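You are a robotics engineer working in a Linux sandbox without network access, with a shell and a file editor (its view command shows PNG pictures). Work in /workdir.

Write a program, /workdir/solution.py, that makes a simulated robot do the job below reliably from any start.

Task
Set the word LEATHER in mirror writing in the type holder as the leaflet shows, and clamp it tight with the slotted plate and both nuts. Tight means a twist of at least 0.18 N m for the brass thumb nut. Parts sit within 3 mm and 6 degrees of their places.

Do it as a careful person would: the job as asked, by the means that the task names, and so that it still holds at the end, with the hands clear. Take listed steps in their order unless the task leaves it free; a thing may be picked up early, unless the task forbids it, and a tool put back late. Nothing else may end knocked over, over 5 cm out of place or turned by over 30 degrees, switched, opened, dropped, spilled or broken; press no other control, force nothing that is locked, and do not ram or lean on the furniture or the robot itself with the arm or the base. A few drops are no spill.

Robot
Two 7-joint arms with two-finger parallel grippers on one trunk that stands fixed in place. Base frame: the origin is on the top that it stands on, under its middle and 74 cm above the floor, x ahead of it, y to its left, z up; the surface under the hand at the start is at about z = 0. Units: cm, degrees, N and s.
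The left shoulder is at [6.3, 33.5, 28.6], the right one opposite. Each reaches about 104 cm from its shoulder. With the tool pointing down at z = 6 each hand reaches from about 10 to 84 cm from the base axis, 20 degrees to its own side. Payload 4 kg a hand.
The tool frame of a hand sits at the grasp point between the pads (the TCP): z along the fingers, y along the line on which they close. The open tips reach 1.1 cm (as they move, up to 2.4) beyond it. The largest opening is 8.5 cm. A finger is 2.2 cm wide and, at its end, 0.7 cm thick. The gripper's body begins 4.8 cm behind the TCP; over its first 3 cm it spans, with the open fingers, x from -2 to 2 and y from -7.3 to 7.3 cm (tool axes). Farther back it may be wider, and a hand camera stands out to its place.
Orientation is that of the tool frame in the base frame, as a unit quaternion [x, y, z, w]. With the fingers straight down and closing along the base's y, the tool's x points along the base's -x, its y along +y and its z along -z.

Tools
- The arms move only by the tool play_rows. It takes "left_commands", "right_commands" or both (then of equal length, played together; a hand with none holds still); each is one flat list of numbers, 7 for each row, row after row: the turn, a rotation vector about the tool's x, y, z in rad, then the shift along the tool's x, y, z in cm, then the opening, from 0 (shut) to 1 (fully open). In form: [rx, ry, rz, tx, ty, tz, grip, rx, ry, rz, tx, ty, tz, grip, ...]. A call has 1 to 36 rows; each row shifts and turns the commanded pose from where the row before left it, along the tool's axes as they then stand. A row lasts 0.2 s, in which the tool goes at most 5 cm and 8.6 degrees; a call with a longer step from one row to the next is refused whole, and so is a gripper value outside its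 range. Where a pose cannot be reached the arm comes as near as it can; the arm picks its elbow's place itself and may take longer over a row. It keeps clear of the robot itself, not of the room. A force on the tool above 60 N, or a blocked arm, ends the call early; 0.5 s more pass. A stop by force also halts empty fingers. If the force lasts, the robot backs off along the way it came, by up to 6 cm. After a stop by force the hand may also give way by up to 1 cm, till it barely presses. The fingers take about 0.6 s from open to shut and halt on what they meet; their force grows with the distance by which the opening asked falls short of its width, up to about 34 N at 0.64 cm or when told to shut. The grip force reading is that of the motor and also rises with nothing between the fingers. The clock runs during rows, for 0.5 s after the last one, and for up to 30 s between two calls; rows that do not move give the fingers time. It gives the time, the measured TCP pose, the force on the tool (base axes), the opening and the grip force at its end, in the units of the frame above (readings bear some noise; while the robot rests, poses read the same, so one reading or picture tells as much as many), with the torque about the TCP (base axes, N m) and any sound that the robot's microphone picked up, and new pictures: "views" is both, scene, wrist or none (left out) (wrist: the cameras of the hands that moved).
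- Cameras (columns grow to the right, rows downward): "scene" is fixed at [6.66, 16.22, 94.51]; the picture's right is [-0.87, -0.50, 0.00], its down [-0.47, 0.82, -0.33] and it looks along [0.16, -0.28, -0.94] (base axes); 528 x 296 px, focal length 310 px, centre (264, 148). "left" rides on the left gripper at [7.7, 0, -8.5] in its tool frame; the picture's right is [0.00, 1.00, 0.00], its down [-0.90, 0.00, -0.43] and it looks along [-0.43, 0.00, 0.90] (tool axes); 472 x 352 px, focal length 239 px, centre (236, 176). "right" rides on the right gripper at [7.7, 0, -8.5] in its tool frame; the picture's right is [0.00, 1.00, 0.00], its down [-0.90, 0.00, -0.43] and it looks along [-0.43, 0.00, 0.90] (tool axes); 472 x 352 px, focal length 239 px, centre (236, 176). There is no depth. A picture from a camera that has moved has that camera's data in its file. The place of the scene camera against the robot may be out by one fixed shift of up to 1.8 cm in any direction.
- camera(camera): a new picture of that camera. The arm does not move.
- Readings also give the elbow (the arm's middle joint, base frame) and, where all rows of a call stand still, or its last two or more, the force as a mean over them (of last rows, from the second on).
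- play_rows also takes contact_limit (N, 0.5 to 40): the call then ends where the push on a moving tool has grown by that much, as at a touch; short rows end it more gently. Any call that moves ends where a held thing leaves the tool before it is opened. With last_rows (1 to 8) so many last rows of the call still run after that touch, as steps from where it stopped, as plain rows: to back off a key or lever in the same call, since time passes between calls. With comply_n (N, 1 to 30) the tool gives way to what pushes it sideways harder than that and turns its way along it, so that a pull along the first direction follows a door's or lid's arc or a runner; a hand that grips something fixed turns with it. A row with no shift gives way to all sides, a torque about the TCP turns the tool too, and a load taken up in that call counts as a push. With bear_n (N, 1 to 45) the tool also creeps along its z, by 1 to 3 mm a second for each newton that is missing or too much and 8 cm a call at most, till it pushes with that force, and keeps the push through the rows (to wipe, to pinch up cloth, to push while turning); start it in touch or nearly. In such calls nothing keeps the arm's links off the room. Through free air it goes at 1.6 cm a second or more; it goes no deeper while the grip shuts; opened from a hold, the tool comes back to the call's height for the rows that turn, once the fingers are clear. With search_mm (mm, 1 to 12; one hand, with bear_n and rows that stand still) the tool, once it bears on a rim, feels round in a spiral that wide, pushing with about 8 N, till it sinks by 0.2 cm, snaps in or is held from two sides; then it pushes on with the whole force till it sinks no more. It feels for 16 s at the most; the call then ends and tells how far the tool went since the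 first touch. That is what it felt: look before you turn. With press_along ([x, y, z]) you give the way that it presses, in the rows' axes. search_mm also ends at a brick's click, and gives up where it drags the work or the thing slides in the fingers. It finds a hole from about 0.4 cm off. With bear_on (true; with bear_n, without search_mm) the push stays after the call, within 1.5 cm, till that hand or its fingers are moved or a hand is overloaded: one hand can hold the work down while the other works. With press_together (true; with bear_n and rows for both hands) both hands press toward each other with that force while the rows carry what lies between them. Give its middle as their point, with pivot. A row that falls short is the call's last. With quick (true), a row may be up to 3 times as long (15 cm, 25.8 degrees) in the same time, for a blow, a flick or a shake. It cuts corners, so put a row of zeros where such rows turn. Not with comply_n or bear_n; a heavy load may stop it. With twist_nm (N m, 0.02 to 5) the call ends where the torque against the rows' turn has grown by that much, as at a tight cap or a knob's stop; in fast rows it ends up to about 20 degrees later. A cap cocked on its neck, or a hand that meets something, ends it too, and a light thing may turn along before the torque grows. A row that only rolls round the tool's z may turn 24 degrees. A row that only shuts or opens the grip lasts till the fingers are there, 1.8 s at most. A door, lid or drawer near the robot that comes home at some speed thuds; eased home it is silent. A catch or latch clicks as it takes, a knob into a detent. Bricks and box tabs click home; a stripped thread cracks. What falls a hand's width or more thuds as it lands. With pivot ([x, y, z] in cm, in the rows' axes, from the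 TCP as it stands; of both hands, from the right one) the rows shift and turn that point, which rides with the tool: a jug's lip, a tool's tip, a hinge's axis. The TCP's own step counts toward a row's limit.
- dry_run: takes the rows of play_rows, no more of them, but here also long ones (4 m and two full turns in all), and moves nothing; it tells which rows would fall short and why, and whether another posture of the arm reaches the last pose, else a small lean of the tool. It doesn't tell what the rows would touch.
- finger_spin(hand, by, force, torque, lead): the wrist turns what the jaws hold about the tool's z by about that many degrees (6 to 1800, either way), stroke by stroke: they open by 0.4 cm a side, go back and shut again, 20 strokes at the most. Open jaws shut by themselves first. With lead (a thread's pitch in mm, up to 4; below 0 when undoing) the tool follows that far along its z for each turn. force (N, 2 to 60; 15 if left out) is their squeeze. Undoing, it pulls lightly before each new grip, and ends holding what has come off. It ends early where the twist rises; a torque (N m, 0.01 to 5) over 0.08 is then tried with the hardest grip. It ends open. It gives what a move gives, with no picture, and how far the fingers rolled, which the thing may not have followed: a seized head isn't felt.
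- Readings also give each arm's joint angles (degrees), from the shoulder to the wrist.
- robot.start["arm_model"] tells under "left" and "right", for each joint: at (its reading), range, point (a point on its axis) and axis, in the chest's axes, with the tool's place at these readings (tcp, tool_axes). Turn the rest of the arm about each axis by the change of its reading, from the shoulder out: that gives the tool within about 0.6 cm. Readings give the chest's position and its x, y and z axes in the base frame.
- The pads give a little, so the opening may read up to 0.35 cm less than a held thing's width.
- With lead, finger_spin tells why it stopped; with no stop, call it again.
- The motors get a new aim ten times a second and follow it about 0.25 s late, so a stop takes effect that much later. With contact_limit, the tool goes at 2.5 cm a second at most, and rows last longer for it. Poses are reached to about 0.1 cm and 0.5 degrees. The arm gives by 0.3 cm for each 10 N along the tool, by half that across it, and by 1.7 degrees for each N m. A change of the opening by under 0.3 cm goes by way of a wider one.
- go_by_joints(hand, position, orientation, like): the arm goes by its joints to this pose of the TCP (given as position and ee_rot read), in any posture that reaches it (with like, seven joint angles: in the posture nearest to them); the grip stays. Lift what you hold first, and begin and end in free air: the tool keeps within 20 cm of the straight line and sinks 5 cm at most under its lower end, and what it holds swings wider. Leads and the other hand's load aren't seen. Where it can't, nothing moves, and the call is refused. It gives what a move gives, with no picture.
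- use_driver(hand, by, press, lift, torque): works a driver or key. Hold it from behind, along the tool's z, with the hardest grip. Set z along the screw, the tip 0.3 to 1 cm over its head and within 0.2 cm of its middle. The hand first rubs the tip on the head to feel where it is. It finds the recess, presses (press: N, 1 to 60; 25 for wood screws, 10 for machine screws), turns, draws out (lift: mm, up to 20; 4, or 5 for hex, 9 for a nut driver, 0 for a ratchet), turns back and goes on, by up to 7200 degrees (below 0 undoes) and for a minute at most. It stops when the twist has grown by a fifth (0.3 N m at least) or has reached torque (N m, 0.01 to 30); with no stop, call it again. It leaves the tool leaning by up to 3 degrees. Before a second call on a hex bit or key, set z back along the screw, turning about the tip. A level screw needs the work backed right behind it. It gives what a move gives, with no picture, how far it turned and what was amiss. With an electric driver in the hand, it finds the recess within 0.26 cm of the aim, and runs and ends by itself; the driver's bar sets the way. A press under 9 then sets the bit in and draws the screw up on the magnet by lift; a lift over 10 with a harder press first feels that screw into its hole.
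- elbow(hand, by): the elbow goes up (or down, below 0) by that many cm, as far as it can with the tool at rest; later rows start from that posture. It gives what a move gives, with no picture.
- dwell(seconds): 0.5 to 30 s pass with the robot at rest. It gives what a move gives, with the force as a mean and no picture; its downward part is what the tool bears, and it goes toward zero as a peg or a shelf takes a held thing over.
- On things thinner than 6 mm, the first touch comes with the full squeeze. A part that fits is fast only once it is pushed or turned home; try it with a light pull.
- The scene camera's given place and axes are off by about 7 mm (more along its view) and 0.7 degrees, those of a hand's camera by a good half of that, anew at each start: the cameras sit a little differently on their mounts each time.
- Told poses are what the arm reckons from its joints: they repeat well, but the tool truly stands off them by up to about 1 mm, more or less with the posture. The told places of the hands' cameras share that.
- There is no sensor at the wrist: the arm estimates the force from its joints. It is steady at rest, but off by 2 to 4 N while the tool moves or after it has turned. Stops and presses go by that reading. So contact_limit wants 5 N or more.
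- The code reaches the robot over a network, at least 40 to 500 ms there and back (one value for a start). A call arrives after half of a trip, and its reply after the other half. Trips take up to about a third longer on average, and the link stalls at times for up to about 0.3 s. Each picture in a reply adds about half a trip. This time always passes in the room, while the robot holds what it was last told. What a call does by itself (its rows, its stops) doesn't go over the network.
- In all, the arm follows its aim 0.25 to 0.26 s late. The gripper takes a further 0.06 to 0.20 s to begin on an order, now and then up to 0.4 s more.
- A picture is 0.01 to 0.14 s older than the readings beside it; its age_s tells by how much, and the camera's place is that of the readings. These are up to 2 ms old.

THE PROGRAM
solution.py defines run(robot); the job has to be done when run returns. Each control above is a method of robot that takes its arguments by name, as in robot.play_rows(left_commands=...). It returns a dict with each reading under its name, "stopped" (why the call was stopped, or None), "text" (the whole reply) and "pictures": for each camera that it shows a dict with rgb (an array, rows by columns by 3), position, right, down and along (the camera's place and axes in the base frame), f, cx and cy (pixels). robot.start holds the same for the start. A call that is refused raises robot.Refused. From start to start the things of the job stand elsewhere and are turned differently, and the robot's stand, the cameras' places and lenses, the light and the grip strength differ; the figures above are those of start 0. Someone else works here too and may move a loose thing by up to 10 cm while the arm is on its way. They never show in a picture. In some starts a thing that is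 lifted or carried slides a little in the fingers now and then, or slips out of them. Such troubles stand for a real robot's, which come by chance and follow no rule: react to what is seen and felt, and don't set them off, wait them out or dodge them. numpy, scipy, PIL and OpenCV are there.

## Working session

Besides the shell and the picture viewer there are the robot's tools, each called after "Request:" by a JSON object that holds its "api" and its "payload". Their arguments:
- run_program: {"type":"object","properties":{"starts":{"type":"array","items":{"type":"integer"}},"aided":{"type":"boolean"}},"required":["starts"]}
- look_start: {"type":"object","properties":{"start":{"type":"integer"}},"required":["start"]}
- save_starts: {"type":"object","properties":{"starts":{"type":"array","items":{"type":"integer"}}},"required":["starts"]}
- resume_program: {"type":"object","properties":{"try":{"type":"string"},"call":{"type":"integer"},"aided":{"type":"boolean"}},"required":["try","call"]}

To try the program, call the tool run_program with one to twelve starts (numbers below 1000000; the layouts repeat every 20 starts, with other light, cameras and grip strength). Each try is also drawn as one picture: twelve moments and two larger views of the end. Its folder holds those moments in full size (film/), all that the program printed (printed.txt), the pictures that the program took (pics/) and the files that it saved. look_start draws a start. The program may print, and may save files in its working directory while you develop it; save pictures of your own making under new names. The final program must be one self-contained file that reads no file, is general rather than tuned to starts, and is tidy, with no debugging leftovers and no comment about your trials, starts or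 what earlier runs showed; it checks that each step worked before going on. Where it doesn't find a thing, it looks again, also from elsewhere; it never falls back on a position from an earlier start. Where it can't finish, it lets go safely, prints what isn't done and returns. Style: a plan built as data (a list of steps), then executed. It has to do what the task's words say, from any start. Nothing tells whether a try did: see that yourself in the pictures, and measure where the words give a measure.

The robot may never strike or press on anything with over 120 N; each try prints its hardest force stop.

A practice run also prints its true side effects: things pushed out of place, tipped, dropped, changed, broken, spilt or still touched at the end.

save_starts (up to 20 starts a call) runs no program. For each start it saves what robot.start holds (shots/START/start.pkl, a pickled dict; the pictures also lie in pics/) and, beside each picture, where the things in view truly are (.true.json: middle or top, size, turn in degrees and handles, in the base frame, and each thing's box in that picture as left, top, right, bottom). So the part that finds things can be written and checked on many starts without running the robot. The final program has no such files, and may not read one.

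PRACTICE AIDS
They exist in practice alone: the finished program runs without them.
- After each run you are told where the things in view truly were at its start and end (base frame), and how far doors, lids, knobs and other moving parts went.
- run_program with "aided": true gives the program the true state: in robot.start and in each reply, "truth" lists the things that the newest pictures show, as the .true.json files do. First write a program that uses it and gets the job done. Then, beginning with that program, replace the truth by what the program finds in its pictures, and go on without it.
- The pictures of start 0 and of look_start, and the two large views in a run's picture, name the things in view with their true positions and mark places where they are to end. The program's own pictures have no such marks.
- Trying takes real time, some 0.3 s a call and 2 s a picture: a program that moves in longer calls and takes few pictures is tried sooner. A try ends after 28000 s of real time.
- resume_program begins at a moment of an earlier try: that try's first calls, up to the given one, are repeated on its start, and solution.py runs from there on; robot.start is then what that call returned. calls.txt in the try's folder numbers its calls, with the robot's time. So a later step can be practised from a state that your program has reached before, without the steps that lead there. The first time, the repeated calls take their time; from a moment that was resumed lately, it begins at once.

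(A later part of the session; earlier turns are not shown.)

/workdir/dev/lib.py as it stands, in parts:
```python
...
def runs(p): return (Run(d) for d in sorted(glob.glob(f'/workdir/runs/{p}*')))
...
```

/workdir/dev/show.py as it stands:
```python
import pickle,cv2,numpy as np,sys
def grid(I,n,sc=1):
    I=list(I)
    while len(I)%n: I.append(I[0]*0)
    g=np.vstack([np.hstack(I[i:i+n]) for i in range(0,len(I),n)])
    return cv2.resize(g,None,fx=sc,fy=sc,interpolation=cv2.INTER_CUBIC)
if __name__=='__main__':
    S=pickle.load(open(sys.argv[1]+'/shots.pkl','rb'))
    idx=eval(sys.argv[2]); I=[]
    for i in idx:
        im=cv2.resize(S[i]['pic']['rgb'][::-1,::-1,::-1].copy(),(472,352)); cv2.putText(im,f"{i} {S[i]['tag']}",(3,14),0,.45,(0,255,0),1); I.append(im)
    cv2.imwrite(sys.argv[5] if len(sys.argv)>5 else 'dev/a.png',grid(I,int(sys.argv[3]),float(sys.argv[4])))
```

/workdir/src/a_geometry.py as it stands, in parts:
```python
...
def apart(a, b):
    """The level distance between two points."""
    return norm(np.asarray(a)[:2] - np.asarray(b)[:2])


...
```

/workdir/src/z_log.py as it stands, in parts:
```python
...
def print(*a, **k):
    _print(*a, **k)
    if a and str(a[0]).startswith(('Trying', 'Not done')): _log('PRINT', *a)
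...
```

Request:
{"api": "run_program", "payload": {"starts": [122,123,124,126,127,128,129,131,132,133,137,138], "aided": true}}

```text
start 122: the program ran to its end; ended at 1332 s after 505 calls; force stops 0; side effects: none; picture: runs/015_start122/film.png
truly, at the start (base frame, cm): letter l type middle [16.6, 7.5, 1.4], turned -111.0 degrees; letter e type middle [38.9, -21.5, 1.4], turned -109.0 degrees; letter a type middle [33.8, -4.6, 1.4], turned -153.0 degrees; letter t type middle [43.6, -15.6, 1.4], turned -136.0 degrees; letter h type middle [36.3, 31.6, 1.4], turned 110.0 degrees; letter e type middle [31.4, -27.2, 1.4], turned 23.0 degrees; letter r type middle [34.0, 11.2, 1.4], turned 142.0 degrees; slotted plate middle [33.6, 22.3, 1.7], turned 0.0 degrees; brass thumb nut middle [30.4, -19.4, 0.6], turned -50.0 degrees; brass thumb nut middle [21.4, -6.5, 0.6], turned 132.0 degrees; leaflet middle [59.4, -1.6, 13.3], turned -92.0 degrees; letter v type middle [38.8, -4.9, 2.0], turned -90.0 degrees; letter m type middle [44.2, 1.7, 2.0], turned -90.0 degrees; type board middle [41.5, -0.5, 0.5], turned -90.0 degrees; white stiffener frame middle [34.0, 38.7, 1.5], turned 0.0 degrees; plate rest middle [33.6, 22.3, 0.7], turned -90.0 degrees
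truly, at the end (base frame, cm): letter l type middle [30.0, -5.0, 3.0], turned -90.0 degrees; letter e type middle [30.0, -3.8, 3.0], turned -90.0 degrees; letter a type middle [30.0, -2.3, 3.0], turned -90.0 degrees; letter t type middle [30.0, -0.7, 3.0], turned -90.0 degrees; letter h type middle [30.0, 0.8, 3.0], turned 90.0 degrees; letter e type middle [30.0, 2.3, 3.0], turned -90.0 degrees; letter r type middle [30.0, 3.8, 3.0], turned -90.0 degrees; slotted plate middle [30.0, -0.4, 2.5], turned -90.0 degrees; brass thumb nut middle [30.0, 8.1, 3.3], turned 147.0 degrees; brass thumb nut middle [30.0, -9.1, 3.3], turned 0.0 degrees
Trying to set the R type: the R slipped out of the fingers
LEATHER is set and clamped.

start 123: the program ran to its end; ended at 1293 s after 470 calls; force stops 0; side effects: none; picture: runs/015_start123/film.png
truly, at the start (base frame, cm): letter l type middle [28.3, -13.6, 1.4], turned 95.0 degrees; letter e type middle [23.1, -5.1, 1.4], turned 87.0 degrees; letter a type middle [49.1, -8.6, 1.4], turned -174.0 degrees; letter t type middle [37.1, 18.3, 1.4], turned -108.0 degrees; letter h type middle [48.9, 15.3, 1.4], turned -5.0 degrees; letter e type middle [33.7, 13.5, 1.4], turned -3.0 degrees; letter r type middle [18.0, 4.4, 1.4], turned 16.0 degrees; slotted plate middle [37.2, 25.8, 1.7], turned -16.0 degrees; brass thumb nut middle [30.6, -19.1, 0.6], turned -123.0 degrees; brass thumb nut middle [15.1, -7.3, 0.6], turned 121.0 degrees; letter m type middle [44.2, 6.7, 2.0], turned -90.0 degrees; leaflet middle [61.8, 2.1, 13.3], turned -90.0 degrees; type board middle [41.5, 4.5, 0.5], turned -90.0 degrees; plate rest middle [37.2, 25.8, 0.7], turned -106.0 degrees; letter v type middle [38.8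, 0.1, 2.0], turned -90.0 degrees; white stiffener frame middle [34.0, 43.7, 1.5], turned 0.0 degrees
truly, at the end (base frame, cm): letter l type middle [30.0, 0.0, 3.0], turned -90.0 degrees; letter e type middle [30.0, 1.2, 3.0], turned -90.0 degrees; letter a type middle [30.0, 2.7, 3.0], turned -90.0 degrees; letter t type middle [30.0, 4.3, 3.0], turned -90.0 degrees; letter h type middle [30.0, 5.8, 3.0], turned -90.0 degrees; letter e type middle [30.0, 7.3, 3.0], turned -90.0 degrees; letter r type middle [30.0, 8.8, 3.0], turned -90.0 degrees; slotted plate middle [30.0, 4.6, 2.5], turned 90.0 degrees; brass thumb nut middle [30.0, 13.1, 3.3], turned 74.0 degrees; brass thumb nut middle [30.0, -4.1, 3.3], turned -37.0 degrees
Trying to set the E type: the E slipped out of the fingers
LEATHER is set and clamped.

start 124: the program ran to its end; ended at 1363 s after 472 calls; force stops 0; side effects: none; picture: runs/015_start124/film.png
truly, at the start (base frame, cm): letter l type middle [13.9, -6.8, 1.4], turned 80.0 degrees; letter e type middle [23.2, -2.3, 1.4], turned 19.0 degrees; letter a type middle [49.3, 2.6, 1.4], turned -163.0 degrees; letter t type middle [33.3, -29.0, 1.4], turned 13.0 degrees; letter h type middle [32.8, -23.2, 1.4], turned -6.0 degrees; letter e type middle [32.9, 8.0, 0.7], turned 16.0 degrees; letter r type middle [33.9, 24.1, 1.4], turned 12.0 degrees; slotted plate middle [36.7, 14.2, 1.7], turned 1.0 degrees; brass thumb nut middle [21.5, -7.9, 0.6], turned 6.0 degrees; brass thumb nut middle [48.2, -20.7, 0.6], turned 145.0 degrees; letter v type middle [38.8, -9.9, 2.0], turned -90.0 degrees; plate rest middle [36.7, 14.2, 0.7], turned -89.0 degrees; leaflet middle [62.1, -6.6, 13.3], turned -89.0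 degrees; letter m type middle [44.2, -3.3, 2.0], turned -90.0 degrees; type board middle [41.5, -5.5, 0.5], turned -90.0 degrees; white stiffener frame middle [34.0, 33.7, 1.5], turned 0.0 degrees
truly, at the end (base frame, cm): letter l type middle [30.0, -10.0, 3.0], turned -90.0 degrees; letter e type middle [30.0, -8.8, 3.0], turned -90.0 degrees; letter a type middle [30.0, -7.3, 3.0], turned -90.0 degrees; letter t type middle [30.0, -5.7, 3.0], turned -90.0 degrees; letter h type middle [30.0, -4.2, 3.0], turned -90.0 degrees; letter e type middle [30.0, -2.7, 3.0], turned -90.0 degrees; letter r type middle [30.0, -1.2, 3.0], turned -90.0 degrees; slotted plate middle [30.0, -5.5, 2.5], turned -90.0 degrees; brass thumb nut middle [30.0, -14.1, 3.3], turned -127.0 degrees; brass thumb nut middle [30.0, 3.1, 3.3], turned 157.0 degrees
Trying to tighten the right nut: the nut does not take the torque
LEATHER is set and clamped.

start 126: the program ran to its end; ended at 1273 s after 454 calls; force stops 0; side effects: none; picture: runs/015_start126/film.png
truly, at the start (base frame, cm): letter l type middle [19.5, -8.4, 1.4], turned 170.0 degrees; letter e type middle [28.6, -25.1, 1.4], turned 87.0 degrees; letter a type middle [15.7, -1.9, 1.4], turned -151.0 degrees; letter t type middle [24.8, 28.0, 1.4], turned 167.0 degrees; letter h type middle [29.9, 5.6, 1.4], turned -106.0 degrees; letter e type middle [26.5, -18.7, 1.4], turned 166.0 degrees; letter r type middle [37.0, -26.4, 1.4], turned 103.0 degrees; slotted plate middle [21.9, 16.7, 1.7], turned 8.0 degrees; brass thumb nut middle [20.7, -21.2, 0.6], turned -50.0 degrees; brass thumb nut middle [36.4, -16.5, 0.6], turned 17.0 degrees; leaflet middle [54.4, -12.7, 13.3], turned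 -95.0 degrees; letter m type middle [39.2, 1.7, 2.0], turned -90.0 degrees; type board middle [36.5, -0.5, 0.5], turned -90.0 degrees; letter v type middle [33.8, -4.9, 2.0], turned -90.0 degrees
truly, at the end (base frame, cm): letter l type middle [25.0, -5.0, 3.0], turned -90.0 degrees; letter e type middle [25.0, 2.3, 3.0], turned -90.0 degrees; letter a type middle [25.0, -2.3, 3.0], turned -90.0 degrees; letter t type middle [25.0, -0.7, 3.0], turned -90.0 degrees; letter h type middle [25.0, 0.8, 3.0], turned 90.0 degrees; letter e type middle [25.0, -3.8, 3.0], turned -90.0 degrees; letter r type middle [24.9, 3.9, 3.0], turned -90.0 degrees; slotted plate middle [25.0, -0.5, 2.5], turned 90.0 degrees; brass thumb nut middle [25.0, 8.1, 3.3], turned 127.0 degrees; brass thumb nut middle [25.0, -9.1, 3.3], turned -83.0 degrees
LEATHER is set and clamped.

start 127: the program ran to its end; ended at 1225 s after 435 calls; force stops 0; side effects: none; picture: runs/015_start127/film.png
truly, at the start (base frame, cm): letter l type middle [29.0, -16.5, 1.4], turned -132.0 degrees; letter e type middle [37.3, 30.7, 1.4], turned -138.0 degrees; letter a type middle [12.8, 1.7, 1.4], turned -11.0 degrees; letter t type middle [27.7, -11.8, 1.4], turned -40.0 degrees; letter h type middle [37.4, -11.8, 1.4], turned -54.0 degrees; letter e type middle [38.5, 17.8, 1.4], turned 9.0 degrees; letter r type middle [11.9, 7.4, 1.4], turned 90.0 degrees; slotted plate middle [25.6, 21.3, 1.7], turned -10.0 degrees; brass thumb nut middle [12.8, -12.8, 0.6], turned -8.0 degrees; brass thumb nut middle [3.6, -10.6, 0.6], turned -4.0 degrees; leaflet middle [50.9, 4.5, 13.3], turned -90.0 degrees; letter m type middle [34.2, 6.7, 2.0], turned -90.0 degrees; type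 board middle [31.5, 4.5, 0.5], turned -90.0 degrees; letter v type middle [28.8, 0.1, 2.0], turned -90.0 degrees; plate rest middle [25.6, 21.3, 0.7], turned -100.0 degrees
truly, at the end (base frame, cm): letter e type middle [20.0, 7.2, 3.0], turned -90.0 degrees; letter a type middle [20.0, 2.7, 3.0], turned -90.0 degrees; letter t type middle [20.0, 4.3, 3.0], turned -90.0 degrees; letter h type middle [20.0, 5.8, 3.0], turned -90.0 degrees; letter e type middle [20.0, 1.2, 3.0], turned -90.0 degrees; letter r type middle [20.0, 8.9, 3.0], turned -90.0 degrees; slotted plate middle [20.0, 4.5, 2.5], turned 90.0 degrees; brass thumb nut middle [20.0, -4.1, 3.3], turned -159.0 degrees; brass thumb nut middle [20.0, 13.1, 3.3], turned -54.0 degrees
LEATHER is set and clamped.

start 128: the program ran to its end; ended at 1475 s after 682 calls; force stops 0; side effects: none; picture: runs/015_start128/film.png
truly, at the start (base frame, cm): letter l type middle [34.2, 6.0, 1.4], turned 101.0 degrees; letter e type middle [25.9, 19.5, 1.4], turned 53.0 degrees; letter a type middle [48.1, -9.6, 1.4], turned -145.0 degrees; letter t type middle [40.3, -23.1, 1.4], turned 36.0 degrees; letter h type middle [18.4, -13.1, 1.4], turned -147.0 degrees; letter e type middle [28.7, -12.9, 1.4], turned -88.0 degrees; letter r type middle [24.5, -15.4, 1.4], turned 100.0 degrees; slotted plate middle [36.5, 24.8, 1.7], turned 3.0 degrees; brass thumb nut middle [46.2, -21.1, 0.6], turned -26.0 degrees; brass thumb nut middle [38.9, -10.3, 0.6], turned -149.0 degrees; leaflet middle [60.9, 4.5, 13.3], turned -90.0 degrees; letter m type middle [44.2, 6.7, 2.0], turned -90.0 degrees; letter v type middle [38.8, 0.1, 2.0], turned -90.0 degrees; type board middle [41.5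, 4.5, 0.5], turned -90.0 degrees; plate rest middle [36.5, 24.8, 0.7], turned -87.0 degrees
truly, at the end (base frame, cm): letter l type middle [30.0, 0.0, 3.0], turned -90.0 degrees; letter e type middle [30.0, 7.3, 3.0], turned -90.0 degrees; letter a type middle [30.0, 2.7, 3.0], turned -90.0 degrees; letter t type middle [30.0, 4.3, 3.0], turned -90.0 degrees; letter h type middle [30.0, 5.8, 3.0], turned -90.0 degrees; letter e type middle [30.0, 1.2, 3.0], turned -90.0 degrees; letter r type middle [30.0, 8.9, 3.0], turned -90.0 degrees; slotted plate middle [30.1, 4.5, 2.6], turned -90.0 degrees; brass thumb nut middle [36.0, -25.4, 1.2], turned 0.0 degrees; brass thumb nut middle [30.0, -4.1, 3.7], turned 141.0 degrees
Trying to start the left nut: the nut is still not in its place
Trying to start the left nut: the right arm did not get where it was sent: stopped (right hand): the arm was blocked (upper arm on something outside); the commanded pose is now the measured one
Trying to start the left nut: the right arm did not get where it was sent: stopped (right hand): the arm was blocked (upper arm on something outside); the commanded pose is now the measured one
Trying to start the left nut: the right arm did not get where it was sent: stopped (right hand): the arm was blocked (upper arm on something outside); the commanded pose is now the measured one
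Trying to start the left nut: the right arm did not get where it was sent: stopped (right hand): the arm was blocked (upper arm on something outside); the commanded pose is now the measured one
Trying to start the left nut: the right arm did not get where it was sent: stopped (right hand): the arm was blocked (upper arm on something outside); the commanded pose is now the measured one
Not done: start the left nut; tighten the left nut; tighten the right nut; try the left nut again; see that both nuts are down; proofread the clamped word

start 129: the program ran to its end; ended at 2351 s after 597 calls; force stops 0; side effects: none; picture: runs/015_start129/film.png
truly, at the start (base frame, cm): letter l type middle [19.0, 7.4, 1.4], turned -83.0 degrees; letter e type middle [35.7, 18.2, 1.4], turned -146.0 degrees; letter a type middle [26.1, -15.0, 1.4], turned 77.0 degrees; letter t type middle [25.0, 11.6, 1.4], turned -125.0 degrees; letter h type middle [21.1, -0.9, 1.4], turned 80.0 degrees; letter e type middle [34.0, -20.3, 1.4], turned -90.0 degrees; letter r type middle [41.2, -17.3, 1.4], turned -86.0 degrees; slotted plate middle [27.4, 29.2, 1.7], turned 33.0 degrees; brass thumb nut middle [15.7, 12.9, 0.6], turned 117.0 degrees; brass thumb nut middle [37.0, -12.3, 0.6], turned -80.0 degrees; leaflet middle [60.1, 12.0, 13.3], turned -86.0 degrees; letter v type middle [38.8, 0.1, 2.0], turned -90.0 degrees; letter m type middle [44.2, 6.7, 2.0], turned -90.0 degrees; type board middle [41.5, 4.5, 0.5], turned -90.0 degrees; plate rest middle [27.4, 29.2, 0.7], turned -57.0 degrees; white stiffener frame middle [34.0, 43.7, 1.5], turned 0.0 degrees
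truly, at the end (base frame, cm): letter l type middle [30.0, 0.0, 3.0], turned -90.0 degrees; letter e type middle [30.0, 7.2, 3.0], turned -90.0 degrees; letter a type middle [30.0, 2.7, 3.0], turned -90.0 degrees; letter t type middle [30.0, 4.3, 3.0], turned -90.0 degrees; letter h type middle [30.0, 5.8, 3.0], turned -90.0 degrees; letter e type middle [30.0, 1.2, 3.0], turned -90.0 degrees; letter r type middle [30.0, 8.7, 3.0], turned -90.0 degrees; slotted plate middle [30.0, 4.5, 2.5], turned 90.0 degrees; brass thumb nut middle [30.0, 13.1, 3.3], turned 34.0 degrees; brass thumb nut middle [30.0, -4.1, 3.3], turned -74.0 degrees
Trying to set the T type: the T slipped out of the fingers
Trying to tighten the left nut: the nut does not take the torque
Trying to tighten the left nut: the nut does not take the torque
Trying to tighten the left nut: the nut does not take the torque
LEATHER is set and clamped.

start 131: the program ran to its end; ended at 1437 s after 539 calls; force stops 0; side effects: none; picture: runs/015_start131/film.png
truly, at the start (base frame, cm): letter l type middle [39.9, 6.9, 2.0], turned -96.0 degrees; letter e type middle [17.5, -8.8, 1.4], turned 13.0 degrees; letter a type middle [23.5, 3.1, 1.4], turned 136.0 degrees; letter t type middle [35.9, -8.1, 1.4], turned 1.0 degrees; letter h type middle [20.9, -1.7, 1.4], turned 168.0 degrees; letter e type middle [41.0, -14.7, 1.4], turned -149.0 degrees; letter r type middle [42.0, -19.3, 1.4], turned -95.0 degrees; slotted plate middle [30.9, 29.1, 1.7], turned -19.0 degrees; brass thumb nut middle [26.1, -12.6, 0.6], turned 64.0 degrees; brass thumb nut middle [32.3, -13.8, 0.6], turned 1.0 degrees; letter m type middle [45.5, 8.3, 2.0], turned -96.0 degrees; leaflet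 middle [60.8, -0.4, 13.3], turned -88.0 degrees; type board middle [42.6, 6.3, 0.5], turned -96.0 degrees; letter v type middle [39.5, 2.2, 2.0], turned -96.0 degrees; plate rest middle [30.9, 29.1, 0.7], turned -109.0 degrees; white stiffener frame middle [34.0, 43.7, 1.5], turned 0.0 degrees
truly, at the end (base frame, cm): letter l type middle [30.0, 0.0, 3.0], turned -90.0 degrees; letter e type middle [30.0, 1.2, 3.0], turned -90.0 degrees; letter a type middle [30.0, 2.7, 3.0], turned -90.0 degrees; letter t type middle [29.9, 4.3, 3.0], turned -90.0 degrees; letter h type middle [30.0, 5.8, 3.0], turned 90.0 degrees; letter e type middle [30.0, 7.3, 3.0], turned -90.0 degrees; letter r type middle [30.0, 8.7, 3.0], turned -90.0 degrees; slotted plate middle [30.0, 4.5, 2.5], turned -90.0 degrees; brass thumb nut middle [30.0, 13.1, 3.3], turned -97.0 degrees; brass thumb nut middle [30.0, -4.1, 3.3], turned -41.0 degrees
Trying to set the L type: the L slipped out of the fingers
Trying to set the T type: the T slipped out of the fingers
Trying to start the left nut: the nut is no longer where it was
LEATHER is set and clamped.

start 132: the program ran to its end; ended at 1441 s after 566 calls; force stops 0; side effects: none; picture: runs/015_start132/film.png
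truly, at the start (base frame, cm): letter l type middle [22.6, 18.9, 1.4], turned -176.0 degrees; letter e type middle [40.1, 32.1, 1.4], turned 150.0 degrees; letter a type middle [34.0, -0.1, 1.4], turned -102.0 degrees; letter t type middle [48.0, 15.0, 1.4], turned -112.0 degrees; letter h type middle [32.5, 16.4, 1.6], turned 121.0 degrees; letter e type middle [34.4, 6.2, 1.4], turned -56.0 degrees; letter r type middle [17.7, 6.7, 1.4], turned 91.0 degrees; slotted plate middle [35.8, 24.8, 1.7], turned -12.0 degrees; brass thumb nut middle [28.8, -20.9, 0.6], turned 86.0 degrees; brass thumb nut middle [14.2, -3.7, 0.6], turned 147.0 degrees; leaflet middle [61.5, 7.4, 13.3], turned -88.0 degrees; letter v type middle [38.8, 0.1, 2.0], turned -90.0 degrees; letter m type middle [44.2, 6.7, 2.0], turned -90.0 degrees; type board middle [41.5, 4.5, 0.5], turned -90.0 degrees; plate rest middle [35.8, 24.8, 0.7], turned -102.0 degrees; white stiffener frame middle [34.0, 43.7, 1.5], turned 0.0 degrees
truly, at the end (base frame, cm): letter l type middle [30.0, 0.0, 3.0], turned -90.0 degrees; letter e type middle [30.0, 7.3, 3.0], turned -90.0 degrees; letter a type middle [30.0, 2.7, 3.0], turned -90.0 degrees; letter t type middle [30.0, 4.3, 3.0], turned -90.0 degrees; letter h type middle [30.0, 5.9, 3.0], turned 90.0 degrees; letter e type middle [30.0, 1.2, 3.0], turned -90.0 degrees; letter r type middle [30.0, 8.9, 3.0], turned -90.0 degrees; slotted plate middle [30.0, 4.5, 2.5], turned -90.0 degrees; brass thumb nut middle [30.0, 13.1, 3.3], turned -80.0 degrees; brass thumb nut middle [30.0, -4.1, 3.3], turned 3.0 degrees
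Trying to set the A type: the A slipped out of the fingers
Trying to set the H type: the H is no longer where it was
Trying to set the H type: the H is no longer where it was
Trying to set the R type: the R has slid in the fingers
Trying to start the left nut: the nut slipped out of the fingers
LEATHER is set and clamped.

start 133: the program ran to its end; ended at 1218 s after 466 calls; force stops 0; side effects: none; picture: runs/015_start133/film.png
truly, at the start (base frame, cm): letter l type middle [34.0, -1.2, 1.4], turned 156.0 degrees; letter e type middle [46.8, 21.5, 1.4], turned 57.0 degrees; letter a type middle [22.8, -8.7, 1.4], turned 166.0 degrees; letter t type middle [32.4, 31.2, 1.4], turned 169.0 degrees; letter h type middle [27.0, -23.6, 1.4], turned -15.0 degrees; letter e type middle [38.1, -12.5, 1.4], turned -152.0 degrees; letter r type middle [23.0, 9.9, 1.4], turned 91.0 degrees; slotted plate middle [30.7, 21.9, 1.7], turned 4.0 degrees; brass thumb nut middle [23.4, -1.8, 0.6], turned -114.0 degrees; brass thumb nut middle [29.0, -13.9, 0.6], turned -176.0 degrees; letter m type middle [44.2, 6.7, 2.0], turned -90.0 degrees; type board middle [41.5, 4.5, 0.5], turned -90.0 degrees; leaflet middle [60.1, -5.5, 13.3], turned -86.0 degrees; plate rest middle [30.7, 21.9, 0.7], turned -86.0 degrees; letter v type middle [38.8, 0.1, 2.0], turned -90.0 degrees; white stiffener frame middle [34.0, 43.7, 1.5], turned 0.0 degrees
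truly, at the end (base frame, cm): letter l type middle [30.0, 0.0, 3.0], turned -90.0 degrees; letter e type middle [30.0, 7.3, 3.0], turned -90.0 degrees; letter a type middle [30.0, 2.7, 3.0], turned -90.0 degrees; letter t type middle [30.0, 4.3, 3.0], turned -90.0 degrees; letter h type middle [30.0, 5.8, 3.0], turned 90.0 degrees; letter e type middle [30.0, 1.2, 3.0], turned -90.0 degrees; letter r type middle [30.0, 8.9, 3.0], turned -90.0 degrees; slotted plate middle [30.0, 4.6, 2.5], turned 90.0 degrees; brass thumb nut middle [30.0, -4.1, 3.3], turned -167.0 degrees; brass thumb nut middle [30.0, 13.1, 3.3], turned 126.0 degrees
Trying to start the left nut: the nut slipped out of the fingers
Trying to start the left nut: the nut slipped out of the fingers
LEATHER is set and clamped.

start 137: the program ran to its end; ended at 1769 s after 656 calls; force stops 0; side effects: none; picture: runs/015_start137/film.png
truly, at the start (base frame, cm): letter l type middle [13.1, -2.3, 1.4], turned 32.0 degrees; letter e type middle [32.6, 21.3, 1.4], turned 63.0 degrees; letter a type middle [20.5, -24.7, 1.4], turned -135.0 degrees; letter t type middle [7.6, 10.5, 1.4], turned -11.0 degrees; letter h type middle [40.2, -15.6, 1.4], turned -17.0 degrees; letter e type middle [28.2, 29.0, 1.4], turned 119.0 degrees; letter r type middle [33.3, -10.1, 1.4], turned -127.0 degrees; slotted plate middle [17.4, 22.3, 1.7], turned 9.0 degrees; brass thumb nut middle [9.0, -14.1, 0.6], turned -114.0 degrees; brass thumb nut middle [30.2, -14.8, 0.6], turned 17.0 degrees; leaflet middle [50.9, 9.6, 13.3], turned -89.0 degrees; letter m type middle [34.2, 6.7, 2.0], turned -90.0 degrees; type board middle [31.5, 4.5, 0.5], turned -90.0 degrees; letter v type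 middle [28.8, 0.1, 2.0], turned -90.0 degrees
truly, at the end (base frame, cm): letter l type middle [20.0, 0.0, 3.0], turned -90.0 degrees; letter e type middle [20.0, 1.2, 3.0], turned -90.0 degrees; letter a type middle [20.0, 2.7, 3.0], turned -90.0 degrees; letter t type middle [20.0, 4.3, 3.0], turned -90.0 degrees; letter h type middle [20.0, 5.8, 3.0], turned 90.0 degrees; letter e type middle [20.0, 7.3, 3.0], turned -90.0 degrees; letter r type middle [20.0, 8.8, 3.0], turned -90.0 degrees; slotted plate middle [20.0, 4.6, 2.5], turned 90.0 degrees; brass thumb nut middle [20.0, 13.1, 3.3], turned -154.0 degrees; brass thumb nut middle [20.0, -4.1, 3.3], turned -16.0 degrees
Trying to set the E type: the E slipped out of the fingers
Trying to set the R type: the R slipped out of the fingers
Trying to set the R type: there is no way to take hold of the R
Trying to set the R type: there is no way to take hold of the R
Trying to set the R type: there is no way to take hold of the R
Trying to set the R type: the fingers did not close on the R
Trying to set the R type: the fingers did not close on the R
Trying to set the R type: the fingers did not close on the R
Trying to set the R type: the right arm did not get where it was sent: stopped in row 7 (right hand): the arm was blocked (upper arm on something outside); the commanded pose is now the measured one
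Trying to set the R type: the right arm did not get where it was sent: stopped (right hand): the arm was blocked (upper arm on something outside); the commanded pose is now the measured one
Trying to set the R type: the right arm did not get where it was sent: stopped (right hand): the arm was blocked (upper arm on something outside); the commanded pose is now the measured one
LEATHER is set and clamped.

start 138: the program ran to its end; ended at 2095 s after 658 calls; force stops 0; side effects: none; picture: runs/015_start138/film.png
truly, at the start (base frame, cm): letter l type middle [23.8, 10.0, 1.4], turned 94.0 degrees; letter e type middle [18.1, 35.1, 1.4], turned -101.0 degrees; letter a type middle [33.8, -11.2, 1.4], turned -173.0 degrees; letter t type middle [22.0, -14.6, 1.4], turned 166.0 degrees; letter h type middle [26.1, -17.0, 1.4], turned 50.0 degrees; letter e type middle [29.6, -12.7, 1.4], turned 84.0 degrees; letter r type middle [6.6, 7.7, 1.4], turned -38.0 degrees; slotted plate middle [25.4, 23.4, 1.7], turned -17.0 degrees; brass thumb nut middle [34.6, -25.4, 0.6], turned -162.0 degrees; brass thumb nut middle [27.7, -26.7, 0.6], turned -112.0 degrees; leaflet middle [50.5, 5.6, 13.3], turned -89.0 degrees; letter m type middle [34.2, 6.7, 2.0], turned -90.0 degrees; type board middle [31.5, 4.5, 0.5], turned -90.0 degrees; letter v type middle [28.8, 0.1, 2.0], turned -90.0 degrees; plate rest middle [25.4, 23.4, 0.7], turned -107.0 degrees
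truly, at the end (base frame, cm): letter e type middle [19.9, 7.2, 3.0], turned -90.0 degrees; letter a type middle [20.0, 2.7, 3.0], turned -90.0 degrees; letter t type middle [19.9, 4.3, 3.0], turned -90.0 degrees; letter h type middle [20.0, 5.8, 3.0], turned 90.0 degrees; letter e type middle [20.0, 1.2, 3.0], turned -90.0 degrees; letter r type middle [20.0, 8.7, 3.0], turned -90.0 degrees; slotted plate middle [20.0, 4.6, 2.5], turned -90.0 degrees; brass thumb nut middle [20.0, -4.1, 3.3], turned -151.0 degrees; brass thumb nut middle [20.0, 13.1, 3.3], turned -171.0 degrees
Trying to set the T type: the T is no longer where it was
Trying to set the R type: the left arm has no clear way
Trying to start the right nut: the right arm did not get where it was sent: stopped (right hand): the arm was blocked (upper arm on something outside); the commanded pose is now the measured one
Trying to try the left nut again: the nut does not take the torque
Trying to try the left nut again: the nut does not take the torque
Trying to try the left nut again: the nut does not take the torque
Trying to try the left nut again: the nut does not take the torque
Trying to try the left nut again: the nut does not take the torque
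Not done: try the left nut again; see that both nuts are down; proofread the clamped word
```

```bash
cd /workdir/dev; cp -r ../src /tmp/src_v2; for s in 124 129 138 122; do echo == $s; grep -E "STEP (tighten|try|start|see)|finger_spin" ../runs/015_start$s/log.txt | sed -E "s/\{'hand'[^}]*'by': ([0-9]+)[^}]*\}/\1/" | cut -c1-260 | head -24; done
```

```text
== 124
299 STEP start the right nut t 542.80
319  finger_spin 720 [30.0, -14.2, 6.0] [-3.7, 2.4, -0.1] 3.92 [fingers rolled: 720.0 strokes: 5]
327 STEP start the left nut t 631.90
349  finger_spin 720 [30.0, 3.0, 6.0] [-5.0, 1.8, 3.3] 3.85 [fingers rolled: 720.0 strokes: 5]
357 STEP tighten the left nut t 739.00
362 finger_spin 900 [29.9, 3.1, 5.5] [-3.2, 0.1, 2.8] 3.71 [fingers rolled: 900.0 strokes: 6]
370 finger_spin 900 [30.0, 3.1, 5.6] [-0.1, -1.0, -0.8] 3.71 [fingers rolled: 668.0 strokes: 6 stopped: the twist at the wrist rose to the torque asked for]
377 finger_spin 900 [30.0, 3.1, 5.8] [-1.0, 2.6, 0.1] 3.74 [fingers rolled: 244.0 strokes: 5 stopped: the twist at the wrist rose to the torque asked for]
384 finger_spin 900 [30.0, 3.2, 5.8] [-4.2, 2.1, 1.5] 3.71 [fingers rolled: 208.0 strokes: 3 stopped: the twist at the wrist rose to the torque asked for]
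392 finger_spin 900 [30.0, 3.1, 5.7] [0.4, 3.2, -1.0] 3.64 [fingers rolled: 2.0 strokes: 2 stopped: the twist at the wrist rose to the torque asked for]
394 STEP tighten the right nut t 995.80
399 finger_spin 900 [30.0, -14.0, 5.5] [-3.8, 3.5, 3.5] 3.71 [fingers rolled: 900.0 strokes: 6]
407 finger_spin 900 [30.0, -14.1, 5.6] [1.6, -2.9, -3.4] 3.71 [fingers rolled: 550.0 strokes: 7 stopped: the twist at the wrist rose to the torque asked for]
414 finger_spin 900 [30.0, -14.0, 5.8] [-1.5, 1.1, -1.0] 3.74 [fingers rolled: 213.0 strokes: 4 stopped: the twist at the wrist rose to the torque asked for]
421 finger_spin 900 [29.9, -14.0, 5.8] [0.1, 1.3, 0.5] 3.71 [fingers rolled: 48.0 strokes: 2 stopped: the twist at the wrist rose to the torque asked for]
428 finger_spin 900 [30.0, -14.0, 5.9] [-0.2, -0.9, 1.0] 3.71 [fingers rolled: 213.0 strokes: 4 stopped: the twist at the wrist rose to the torque asked for]
435 finger_spin 900 [30.0, -14.0, 5.8] [-2.5, 0.6, 0.4] 3.74 [fingers rolled: 213.0 strokes: 4 stopped: the twist at the wrist rose to the torque asked for]
442 finger_spin 900 [30.0, -14.0, 5.8] [-3.4, 1.8, -0.8] 3.67 [fingers rolled: 44.0 strokes: 2 stopped: the twist at the wrist rose to the torque asked for]
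449 finger_spin 900 [30.0, -14.0, 5.8] [-1.7, 1.3, -0.4] 3.64 [fingers rolled: 2.0 strokes: 2 stopped: the twist at the wrist rose to the torque asked for]
451 STEP try the left nut again t 1322.70
456 finger_spin 900 [29.9, 3.1, 5.7] [0.9, -0.5, 0.9] 3.64 [fingers rolled: 1.0 strokes: 2 stopped: the twist at the wrist rose to the torque asked for]
458 STEP see that both nuts are down t 1342.50
== 129
353 STEP start the right nut t 687.20
371  finger_spin 720 [30.0, -4.1, 5.9] [-0.2, 3.0, 2.2] 3.84 [fingers rolled: 720.0 strokes: 5]
379 STEP start the left nut t 778.80
397  finger_spin 720 [30.0, 13.1, 6.0] [0.3, 0.4, 1.7] 3.77 [fingers rolled: 720.0 strokes: 5]
405 STEP tighten the left nut t 871.20
410 finger_spin 900 [30.0, 13.1, 5.4] [-1.4, 2.0, 0.3] 3.71 [fingers rolled: 900.0 strokes: 6]
418 finger_spin 900 [30.0, 13.0, 5.5] [-0.3, -0.5, -0.4] 3.77 [fingers rolled: 664.0 strokes: 6 stopped: the twist at the wrist rose to the torque asked for]
424 finger_spin 900 [30.1, 13.1, 5.6] [-1.0, -0.1, -1.4] 3.94 [fingers rolled: 107.0 strokes: 3 stopped: the twist at the wrist rose to the torque asked for]
431 finger_spin 900 [30.0, 13.1, 5.8] [-1.2, 0.7, 0.5] 3.94 [fingers rolled: 443.0 strokes: 9 stopped: the twist at the wrist rose to the torque asked for]
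438 finger_spin 900 [30.0, 13.1, 5.8] [0.7, -0.7, 0.5] 3.84 [fingers rolled: 108.0 strokes: 3 stopped: the twist at the wrist rose to the torque asked for]
444 finger_spin 900 [30.0, 13.1, 5.7] [2.1, -0.3, -2.4] 3.84 [fingers rolled: 107.0 strokes: 3 stopped: the twist at the wrist rose to the torque asked for]
450 finger_spin 900 [30.0, 13.1, 5.7] [-0.3, -0.2, 0.4] 3.84 [fingers rolled: 45.0 strokes: 2 stopped: the twist at the wrist rose to the torque asked for]
456 finger_spin 900 [30.0, 13.1, 5.8] [-0.2, 0.8, 0.7] 3.88 [fingers rolled: 449.0 strokes: 8]
463 finger_spin 900 [30.0, 13.1, 5.8] [0.2, -1.2, -1.0] 3.88 [fingers rolled: 449.0 strokes: 8]
470 finger_spin 900 [30.0, 13.1, 5.8] [1.3, -0.6, -1.3] 3.84 [fingers rolled: 252.0 strokes: 4 stopped: the twist at the wrist rose to the torque asked for]
476 finger_spin 900 [30.0, 13.1, 5.8] [0.8, 1.0, -0.5] 3.77 [fingers rolled: 515.0 strokes: 10]
482 finger_spin 900 [30.0, 13.1, 5.8] [1.0, 0.7, -1.4] 3.77 [fingers rolled: 252.0 strokes: 4 stopped: the twist at the wrist rose to the torque asked for]
488 finger_spin 900 [30.1, 13.2, 5.6] [-0.1, -2.2, 0.5] 3.77 [fingers rolled: 567.0 strokes: 8]
494 finger_spin 900 [29.9, 13.1, 5.8] [-0.5, -0.2, -0.2] 3.77 [fingers rolled: 252.0 strokes: 4 stopped: the twist at the wrist rose to the torque asked for]
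500 finger_spin 900 [30.0, 13.1, 5.6] [-1.3, 1.8, -0.7] 3.77 [fingers rolled: 515.0 strokes: 9]
506 finger_spin 900 [30.0, 13.1, 5.9] [-0.1, 0.0, -1.4] 3.67 [fingers rolled: 629.0 strokes: 8]
513 finger_spin 900 [30.0, 13.1, 5.6] [0.7, 0.4, -0.7] 3.67 [fingers rolled: 253.0 strokes: 5 stopped: the twist at the wrist rose to the torque asked for]
520 finger_spin 900 [30.0, 13.1, 5.8] [-1.2, 1.5, -1.6] 3.67 [fingers rolled: 629.0 strokes: 6]
527 finger_spin 900 [30.0, 13.1, 5.6] [0.7, 0.3, 0.1] 3.77 [fingers rolled: 253.0 strokes: 5 stopped: the twist at the wrist rose to the torque asked for]
== 138
348 STEP start the right nut t 780.80
369  finger_spin 720 [20.0, -4.1, 5.9] [-0.2, -1.8, -1.2] 3.72 [hardest press of base, trunk or arm so far: 49 N stops so far: 1 fingers rolled: 720.0 strokes: 5]
377 STEP start the left nut t 884.50
417  finger_spin 720 [20.0, 13.1, 5.9] [-1.5, -1.3, -1.5] 3.72 [hardest press of base, trunk or arm so far: 49 N stops so far: 1 fingers rolled: 720.0 strokes: 5]
427 STEP tighten the left nut t 1028.40
432 finger_spin 900 [20.0, 13.1, 5.2] [1.3, -2.4, 0.1] 3.72 [hardest press of base, trunk or arm so far: 49 N stops so far: 1 fingers rolled: 900.0 strokes: 6]
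440 finger_spin 900 [19.9, 13.1, 5.6] [-1.0, 1.6, 0.4] 3.72 [hardest press of base, trunk or arm so far: 49 N stops so far: 1 fingers rolled: 654.0 strokes: 6 stopped: the twist at the wrist rose to the torque asked for]
447 finger_spin 900 [19.9, 13.1, 5.8] [0.6, -0.3, -0.2] 3.91 [hardest press of base, trunk or arm so far: 49 N stops so far: 1 fingers rolled: 22.0 strokes: 2 stopped: the twist at the wrist rose to the torque asked for]
449 STEP tighten the right nut t 1205.30
454 finger_spin 900 [20.0, -4.1, 5.5] [1.6, -1.5, -0.9] 3.72 [hardest press of base, trunk or arm so far: 49 N stops so far: 1 fingers rolled: 900.0 strokes: 6]
461 finger_spin 900 [20.0, -4.1, 5.6] [0.8, -1.3, -0.3] 3.69 [hardest press of base, trunk or arm so far: 49 N stops so far: 1 fingers rolled: 506.0 strokes: 5 stopped: it turns too hard, or the strokes slip, at about 0.22 N m]
468 finger_spin 900 [19.9, -4.2, 5.7] [0.4, -0.3, 0.7] 3.72 [hardest press of base, trunk or arm so far: 49 N stops so far: 1 fingers rolled: 2.0 strokes: 2 stopped: the twist at the wrist rose to the torque asked for]
470 STEP try the left nut again t 1366.10
475 finger_spin 900 [20.0, 13.0, 5.5] [0.6, 0.5, -0.3] 3.91 [hardest press of base, trunk or arm so far: 49 N stops so far: 1 fingers rolled: 38.0 strokes: 2 stopped: the twist at the wrist rose to the torque asked for]
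482 finger_spin 900 [20.0, 13.0, 5.7] [0.8, -1.6, -1.6] 3.91 [hardest press of base, trunk or arm so far: 49 N stops so far: 1 fingers rolled: 45.0 strokes: 2 stopped: the twist at the wrist rose to the torque asked for]
489 finger_spin 900 [20.0, 13.0, 5.6] [0.5, -0.6, -2.1] 3.84 [hardest press of base, trunk or arm so far: 49 N stops so far: 1 fingers rolled: 39.0 strokes: 2 stopped: the twist at the wrist rose to the torque asked for]
495 finger_spin 900 [19.9, 13.0, 5.6] [-0.5, -1.3, -0.3] 3.84 [hardest press of base, trunk or arm so far: 49 N stops so far: 1 fingers rolled: 45.0 strokes: 2 stopped: the twist at the wrist rose to the torque asked for]
501 finger_spin 900 [20.0, 13.1, 5.6] [0.1, -2.4, 0.1] 3.84 [hardest press of base, trunk or arm so far: 49 N stops so far: 1 fingers rolled: 45.0 strokes: 2 stopped: the twist at the wrist rose to the torque asked for]
507 finger_spin 900 [20.0, 13.1, 5.6] [1.4, -1.4, -1.2] 3.84 [hardest press of base, trunk or arm so far: 49 N stops so far: 1 fingers rolled: 39.0 strokes: 2 stopped: the twist at the wrist rose to the torque asked for]
513 finger_spin 900 [19.9, 13.0, 5.7] [-0.2, -2.4, -0.5] 3.84 [hardest press of base, trunk or arm so far: 49 N stops so far: 1 fingers rolled: 45.0 strokes: 2 stopped: the twist at the wrist rose to the torque asked for]
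519 finger_spin 900 [20.0, 13.1, 5.7] [0.0, -1.1, -0.3] 3.84 [hardest press of base, trunk or arm so far: 49 N stops so far: 1 fingers rolled: 45.0 strokes: 2 stopped: the twist at the wrist rose to the torque asked for]
525 finger_spin 900 [19.9, 12.9, 5.6] [0.2, 0.4, -1.0] 3.84 [hardest press of base, trunk or arm so far: 49 N stops so far: 1 fingers rolled: 45.0 strokes: 2 stopped: the twist at the wrist rose to the torque asked for]
531 finger_spin 900 [20.0, 13.0, 5.6] [-0.1, 0.1, -1.5] 3.84 [hardest press of base, trunk or arm so far: 49 N stops so far: 1 fingers rolled: 39.0 strokes: 2 stopped: the twist at the wrist rose to the torque asked for]
537 finger_spin 900 [20.0, 13.0, 5.6] [-0.7, -0.9, -0.8] 3.84 [hardest press of base, trunk or arm so far: 49 N stops so far: 1 fingers rolled: 39.0 strokes: 2 stopped: the twist at the wrist rose to the torque asked for]
== 122
372 STEP start the right nut t 725.10
390  finger_spin 720 [30.0, -9.1, 6.0] [5.2, -3.3, -2.6] 3.88 [fingers rolled: 720.0 strokes: 5]
398 STEP start the left nut t 815.40
420  finger_spin 720 [30.0, 8.0, 6.0] [4.2, -1.8, -0.8] 3.96 [fingers rolled: 720.0 strokes: 5]
428 STEP tighten the left nut t 918.00
433 finger_spin 900 [30.0, 8.1, 5.6] [3.9, -1.4, -3.0] 3.92 [fingers rolled: 900.0 strokes: 6]
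441 finger_spin 900 [30.0, 8.1, 5.6] [1.3, 0.2, 0.4] 3.84 [fingers rolled: 642.0 strokes: 6 stopped: the twist at the wrist rose to the torque asked for]
447 finger_spin 900 [30.0, 8.1, 5.7] [-1.4, -1.0, 0.5] 3.84 [fingers rolled: 2.0 strokes: 2 stopped: the twist at the wrist rose to the torque asked for]
449 STEP tighten the right nut t 1087.00
453 finger_spin 900 [29.9, -9.1, 5.4] [5.7, -2.5, -3.1] 3.88 [fingers rolled: 900.0 strokes: 6]
461 finger_spin 900 [30.0, -9.2, 5.7] [4.6, -1.0, -2.9] 3.92 [fingers rolled: 499.0 strokes: 5 stopped: it turns too hard, or the strokes slip, at about 0.27 N m]
469 finger_spin 900 [30.0, -9.1, 5.8] [-0.4, -1.3, -1.6] 3.72 [fingers rolled: 41.0 strokes: 2 stopped: the twist at the wrist rose to the torque asked for]
476 finger_spin 900 [30.0, -9.1, 5.7] [-0.7, -0.2, 0.0] 3.84 [fingers rolled: 54.0 strokes: 2 stopped: the twist at the wrist rose to the torque asked for]
482 finger_spin 900 [30.0, -9.1, 5.6] [0.6, -0.9, 1.3] 3.72 [fingers rolled: 2.0 strokes: 2 stopped: the twist at the wrist rose to the torque asked for]
484 STEP try the left nut again t 1290.70
489 finger_spin 900 [30.0, 8.1, 5.7] [0.4, -0.1, -1.0] 3.84 [fingers rolled: 11.0 strokes: 2 stopped: the twist at the wrist rose to the torque asked for]
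491 STEP see that both nuts are down t 1310.70
```

```bash
cd /workdir/dev; cat > spins.py <<'E'
from lib import *
for r in runs(sys.argv[1]):
    out={}
    for i,(n,k,rep) in enumerate(r.calls):
        if n!='finger_spin': continue
        h=k['hand']; p=np.array(rep[h+'_position'])
        yaw=None
        for n2,k2,r2 in r.calls[i+1:]:
            if n2=='finger_spin' and apart(r2[k2['hand']+'_position'],p)<2: break
            T=[t for t in (r2.get('truth') or []) if 'nut' in t['name'] and apart(t['centre'],p)<1] if isinstance(r2,dict) and r2.get('pictures') else []
            if T: yaw=T[0]['yaw']; break
        st=rep['stopped'] or ''
        out.setdefault(round(p[1]/4),[]).append(f"{rep.get('fingers rolled'):.0f}{'R' if 'rose' in st else 'S'+st[-8:-4] if 'slip' in st else st[:10]}:{yaw if yaw is None else round(yaw)}")
    g=max(rep.get('left_grasp_force',0) for n,k,rep in r.calls if isinstance(rep,dict))
    for v in out.values(): print(r.name,'grip',g,' '.join(v[:14]))
E
python spins.py 015; python spins.py 012
```

```text
122 grip 24.5 720:71 900:-110 499S0.27:54 41R:20 54R:2 2R:0
122 grip 24.5 720:-99 900:77 642R:149 2R:147 11R:147
123 grip 31.6 720:53 900:-127 533R:-21 45R:-31 1R:-37
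123 grip 31.6 720:-158 900:23 658R:80 1R:75 42R:74 1R:74
124 grip 26.6 720:-37 900:142 550R:-118 213R:-122 48R:-123 213R:-124 213R:-126 44R:-127 2R:-127
124 grip 26.6 720:-68 900:112 668R:164 244R:159 208R:158 2R:157 1R:157
126 grip 38.6 720:-22 900:155 510R:-75 1R:-83
126 grip 38.6 720:-111 900:67 651R:130 12R:125 15R:127
127 grip 37.5 720:-97 900:82 508R:-155 11R:-159
127 grip 37.5 720:70 900:-112 641R:-47 11R:-51 12R:-54
128 grip 39.6 720:141
128 grip 39.6 220the grip s:None
129 grip 21.6 720:-23 900:157 510S0.19:-52 45R:-69 2R:-74
129 grip 21.6 720:173 900:-8 664R:57 107R:56 443R:53 108R:52 107R:52 45R:51 449:49 449:47 252R:46 515:44 252R:43 567:42
131 grip 37.4 720:48 900:-127 560R:-20 45R:-38 2R:-41
131 grip 37.4 720:22 900:-158 658R:-90 22R:-95 44R:-97 38R:-97 38R:-97 0R:-97
132 grip 41.6 720:97 900:-83 566R:9 1R:3
132 grip 41.6 720:35 900:-156 632R:-73 2R:-77 2R:-80
133 grip 41.7 720:-68 900:112 543R:-147 11R:-167
133 grip 41.7 720:-98 900:83 664R:141 1R:130 1R:126
137 grip 41.5 720:83 900:-98 530R:8 43R:-15 2R:-16
137 grip 41.5 720:-37 900:143 654R:-152 22R:-154 1R:-154
138 grip 27.4 720:-98 900:82 506S0.22:-145 2R:-151
138 grip 27.4 720:-37 900:143 654R:-153 22R:-156 38R:-156 45R:-157 39R:-157 45R:-157 45R:-158 39R:-158 45R:-158 45R:-159 45R:-159 39R:-159
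100 grip 42.5 720:-134 900:52 540R:146 1R:136
100 grip 42.5 720:-38 890:152 659R:-154 1R:-149 16R:-150
101 grip 43.6 720:-101
102 grip 41.6 720:70 900:-110 582R:2 2R:0
102 grip 41.6 720:-157 900:22 668R:83 2R:70 1R:65
110 grip 44.4 720:-133 900:49 501R:-151 28R:166 8R:138
110 grip 44.4 720:-143 900:37 663R:93 2R:80 2R:78
112 grip 29.5 720:97 900:-83 567R:13 2R:13
112 grip 29.5 720:37 900:-148 633R:-74 2R:-78 11R:-78
```

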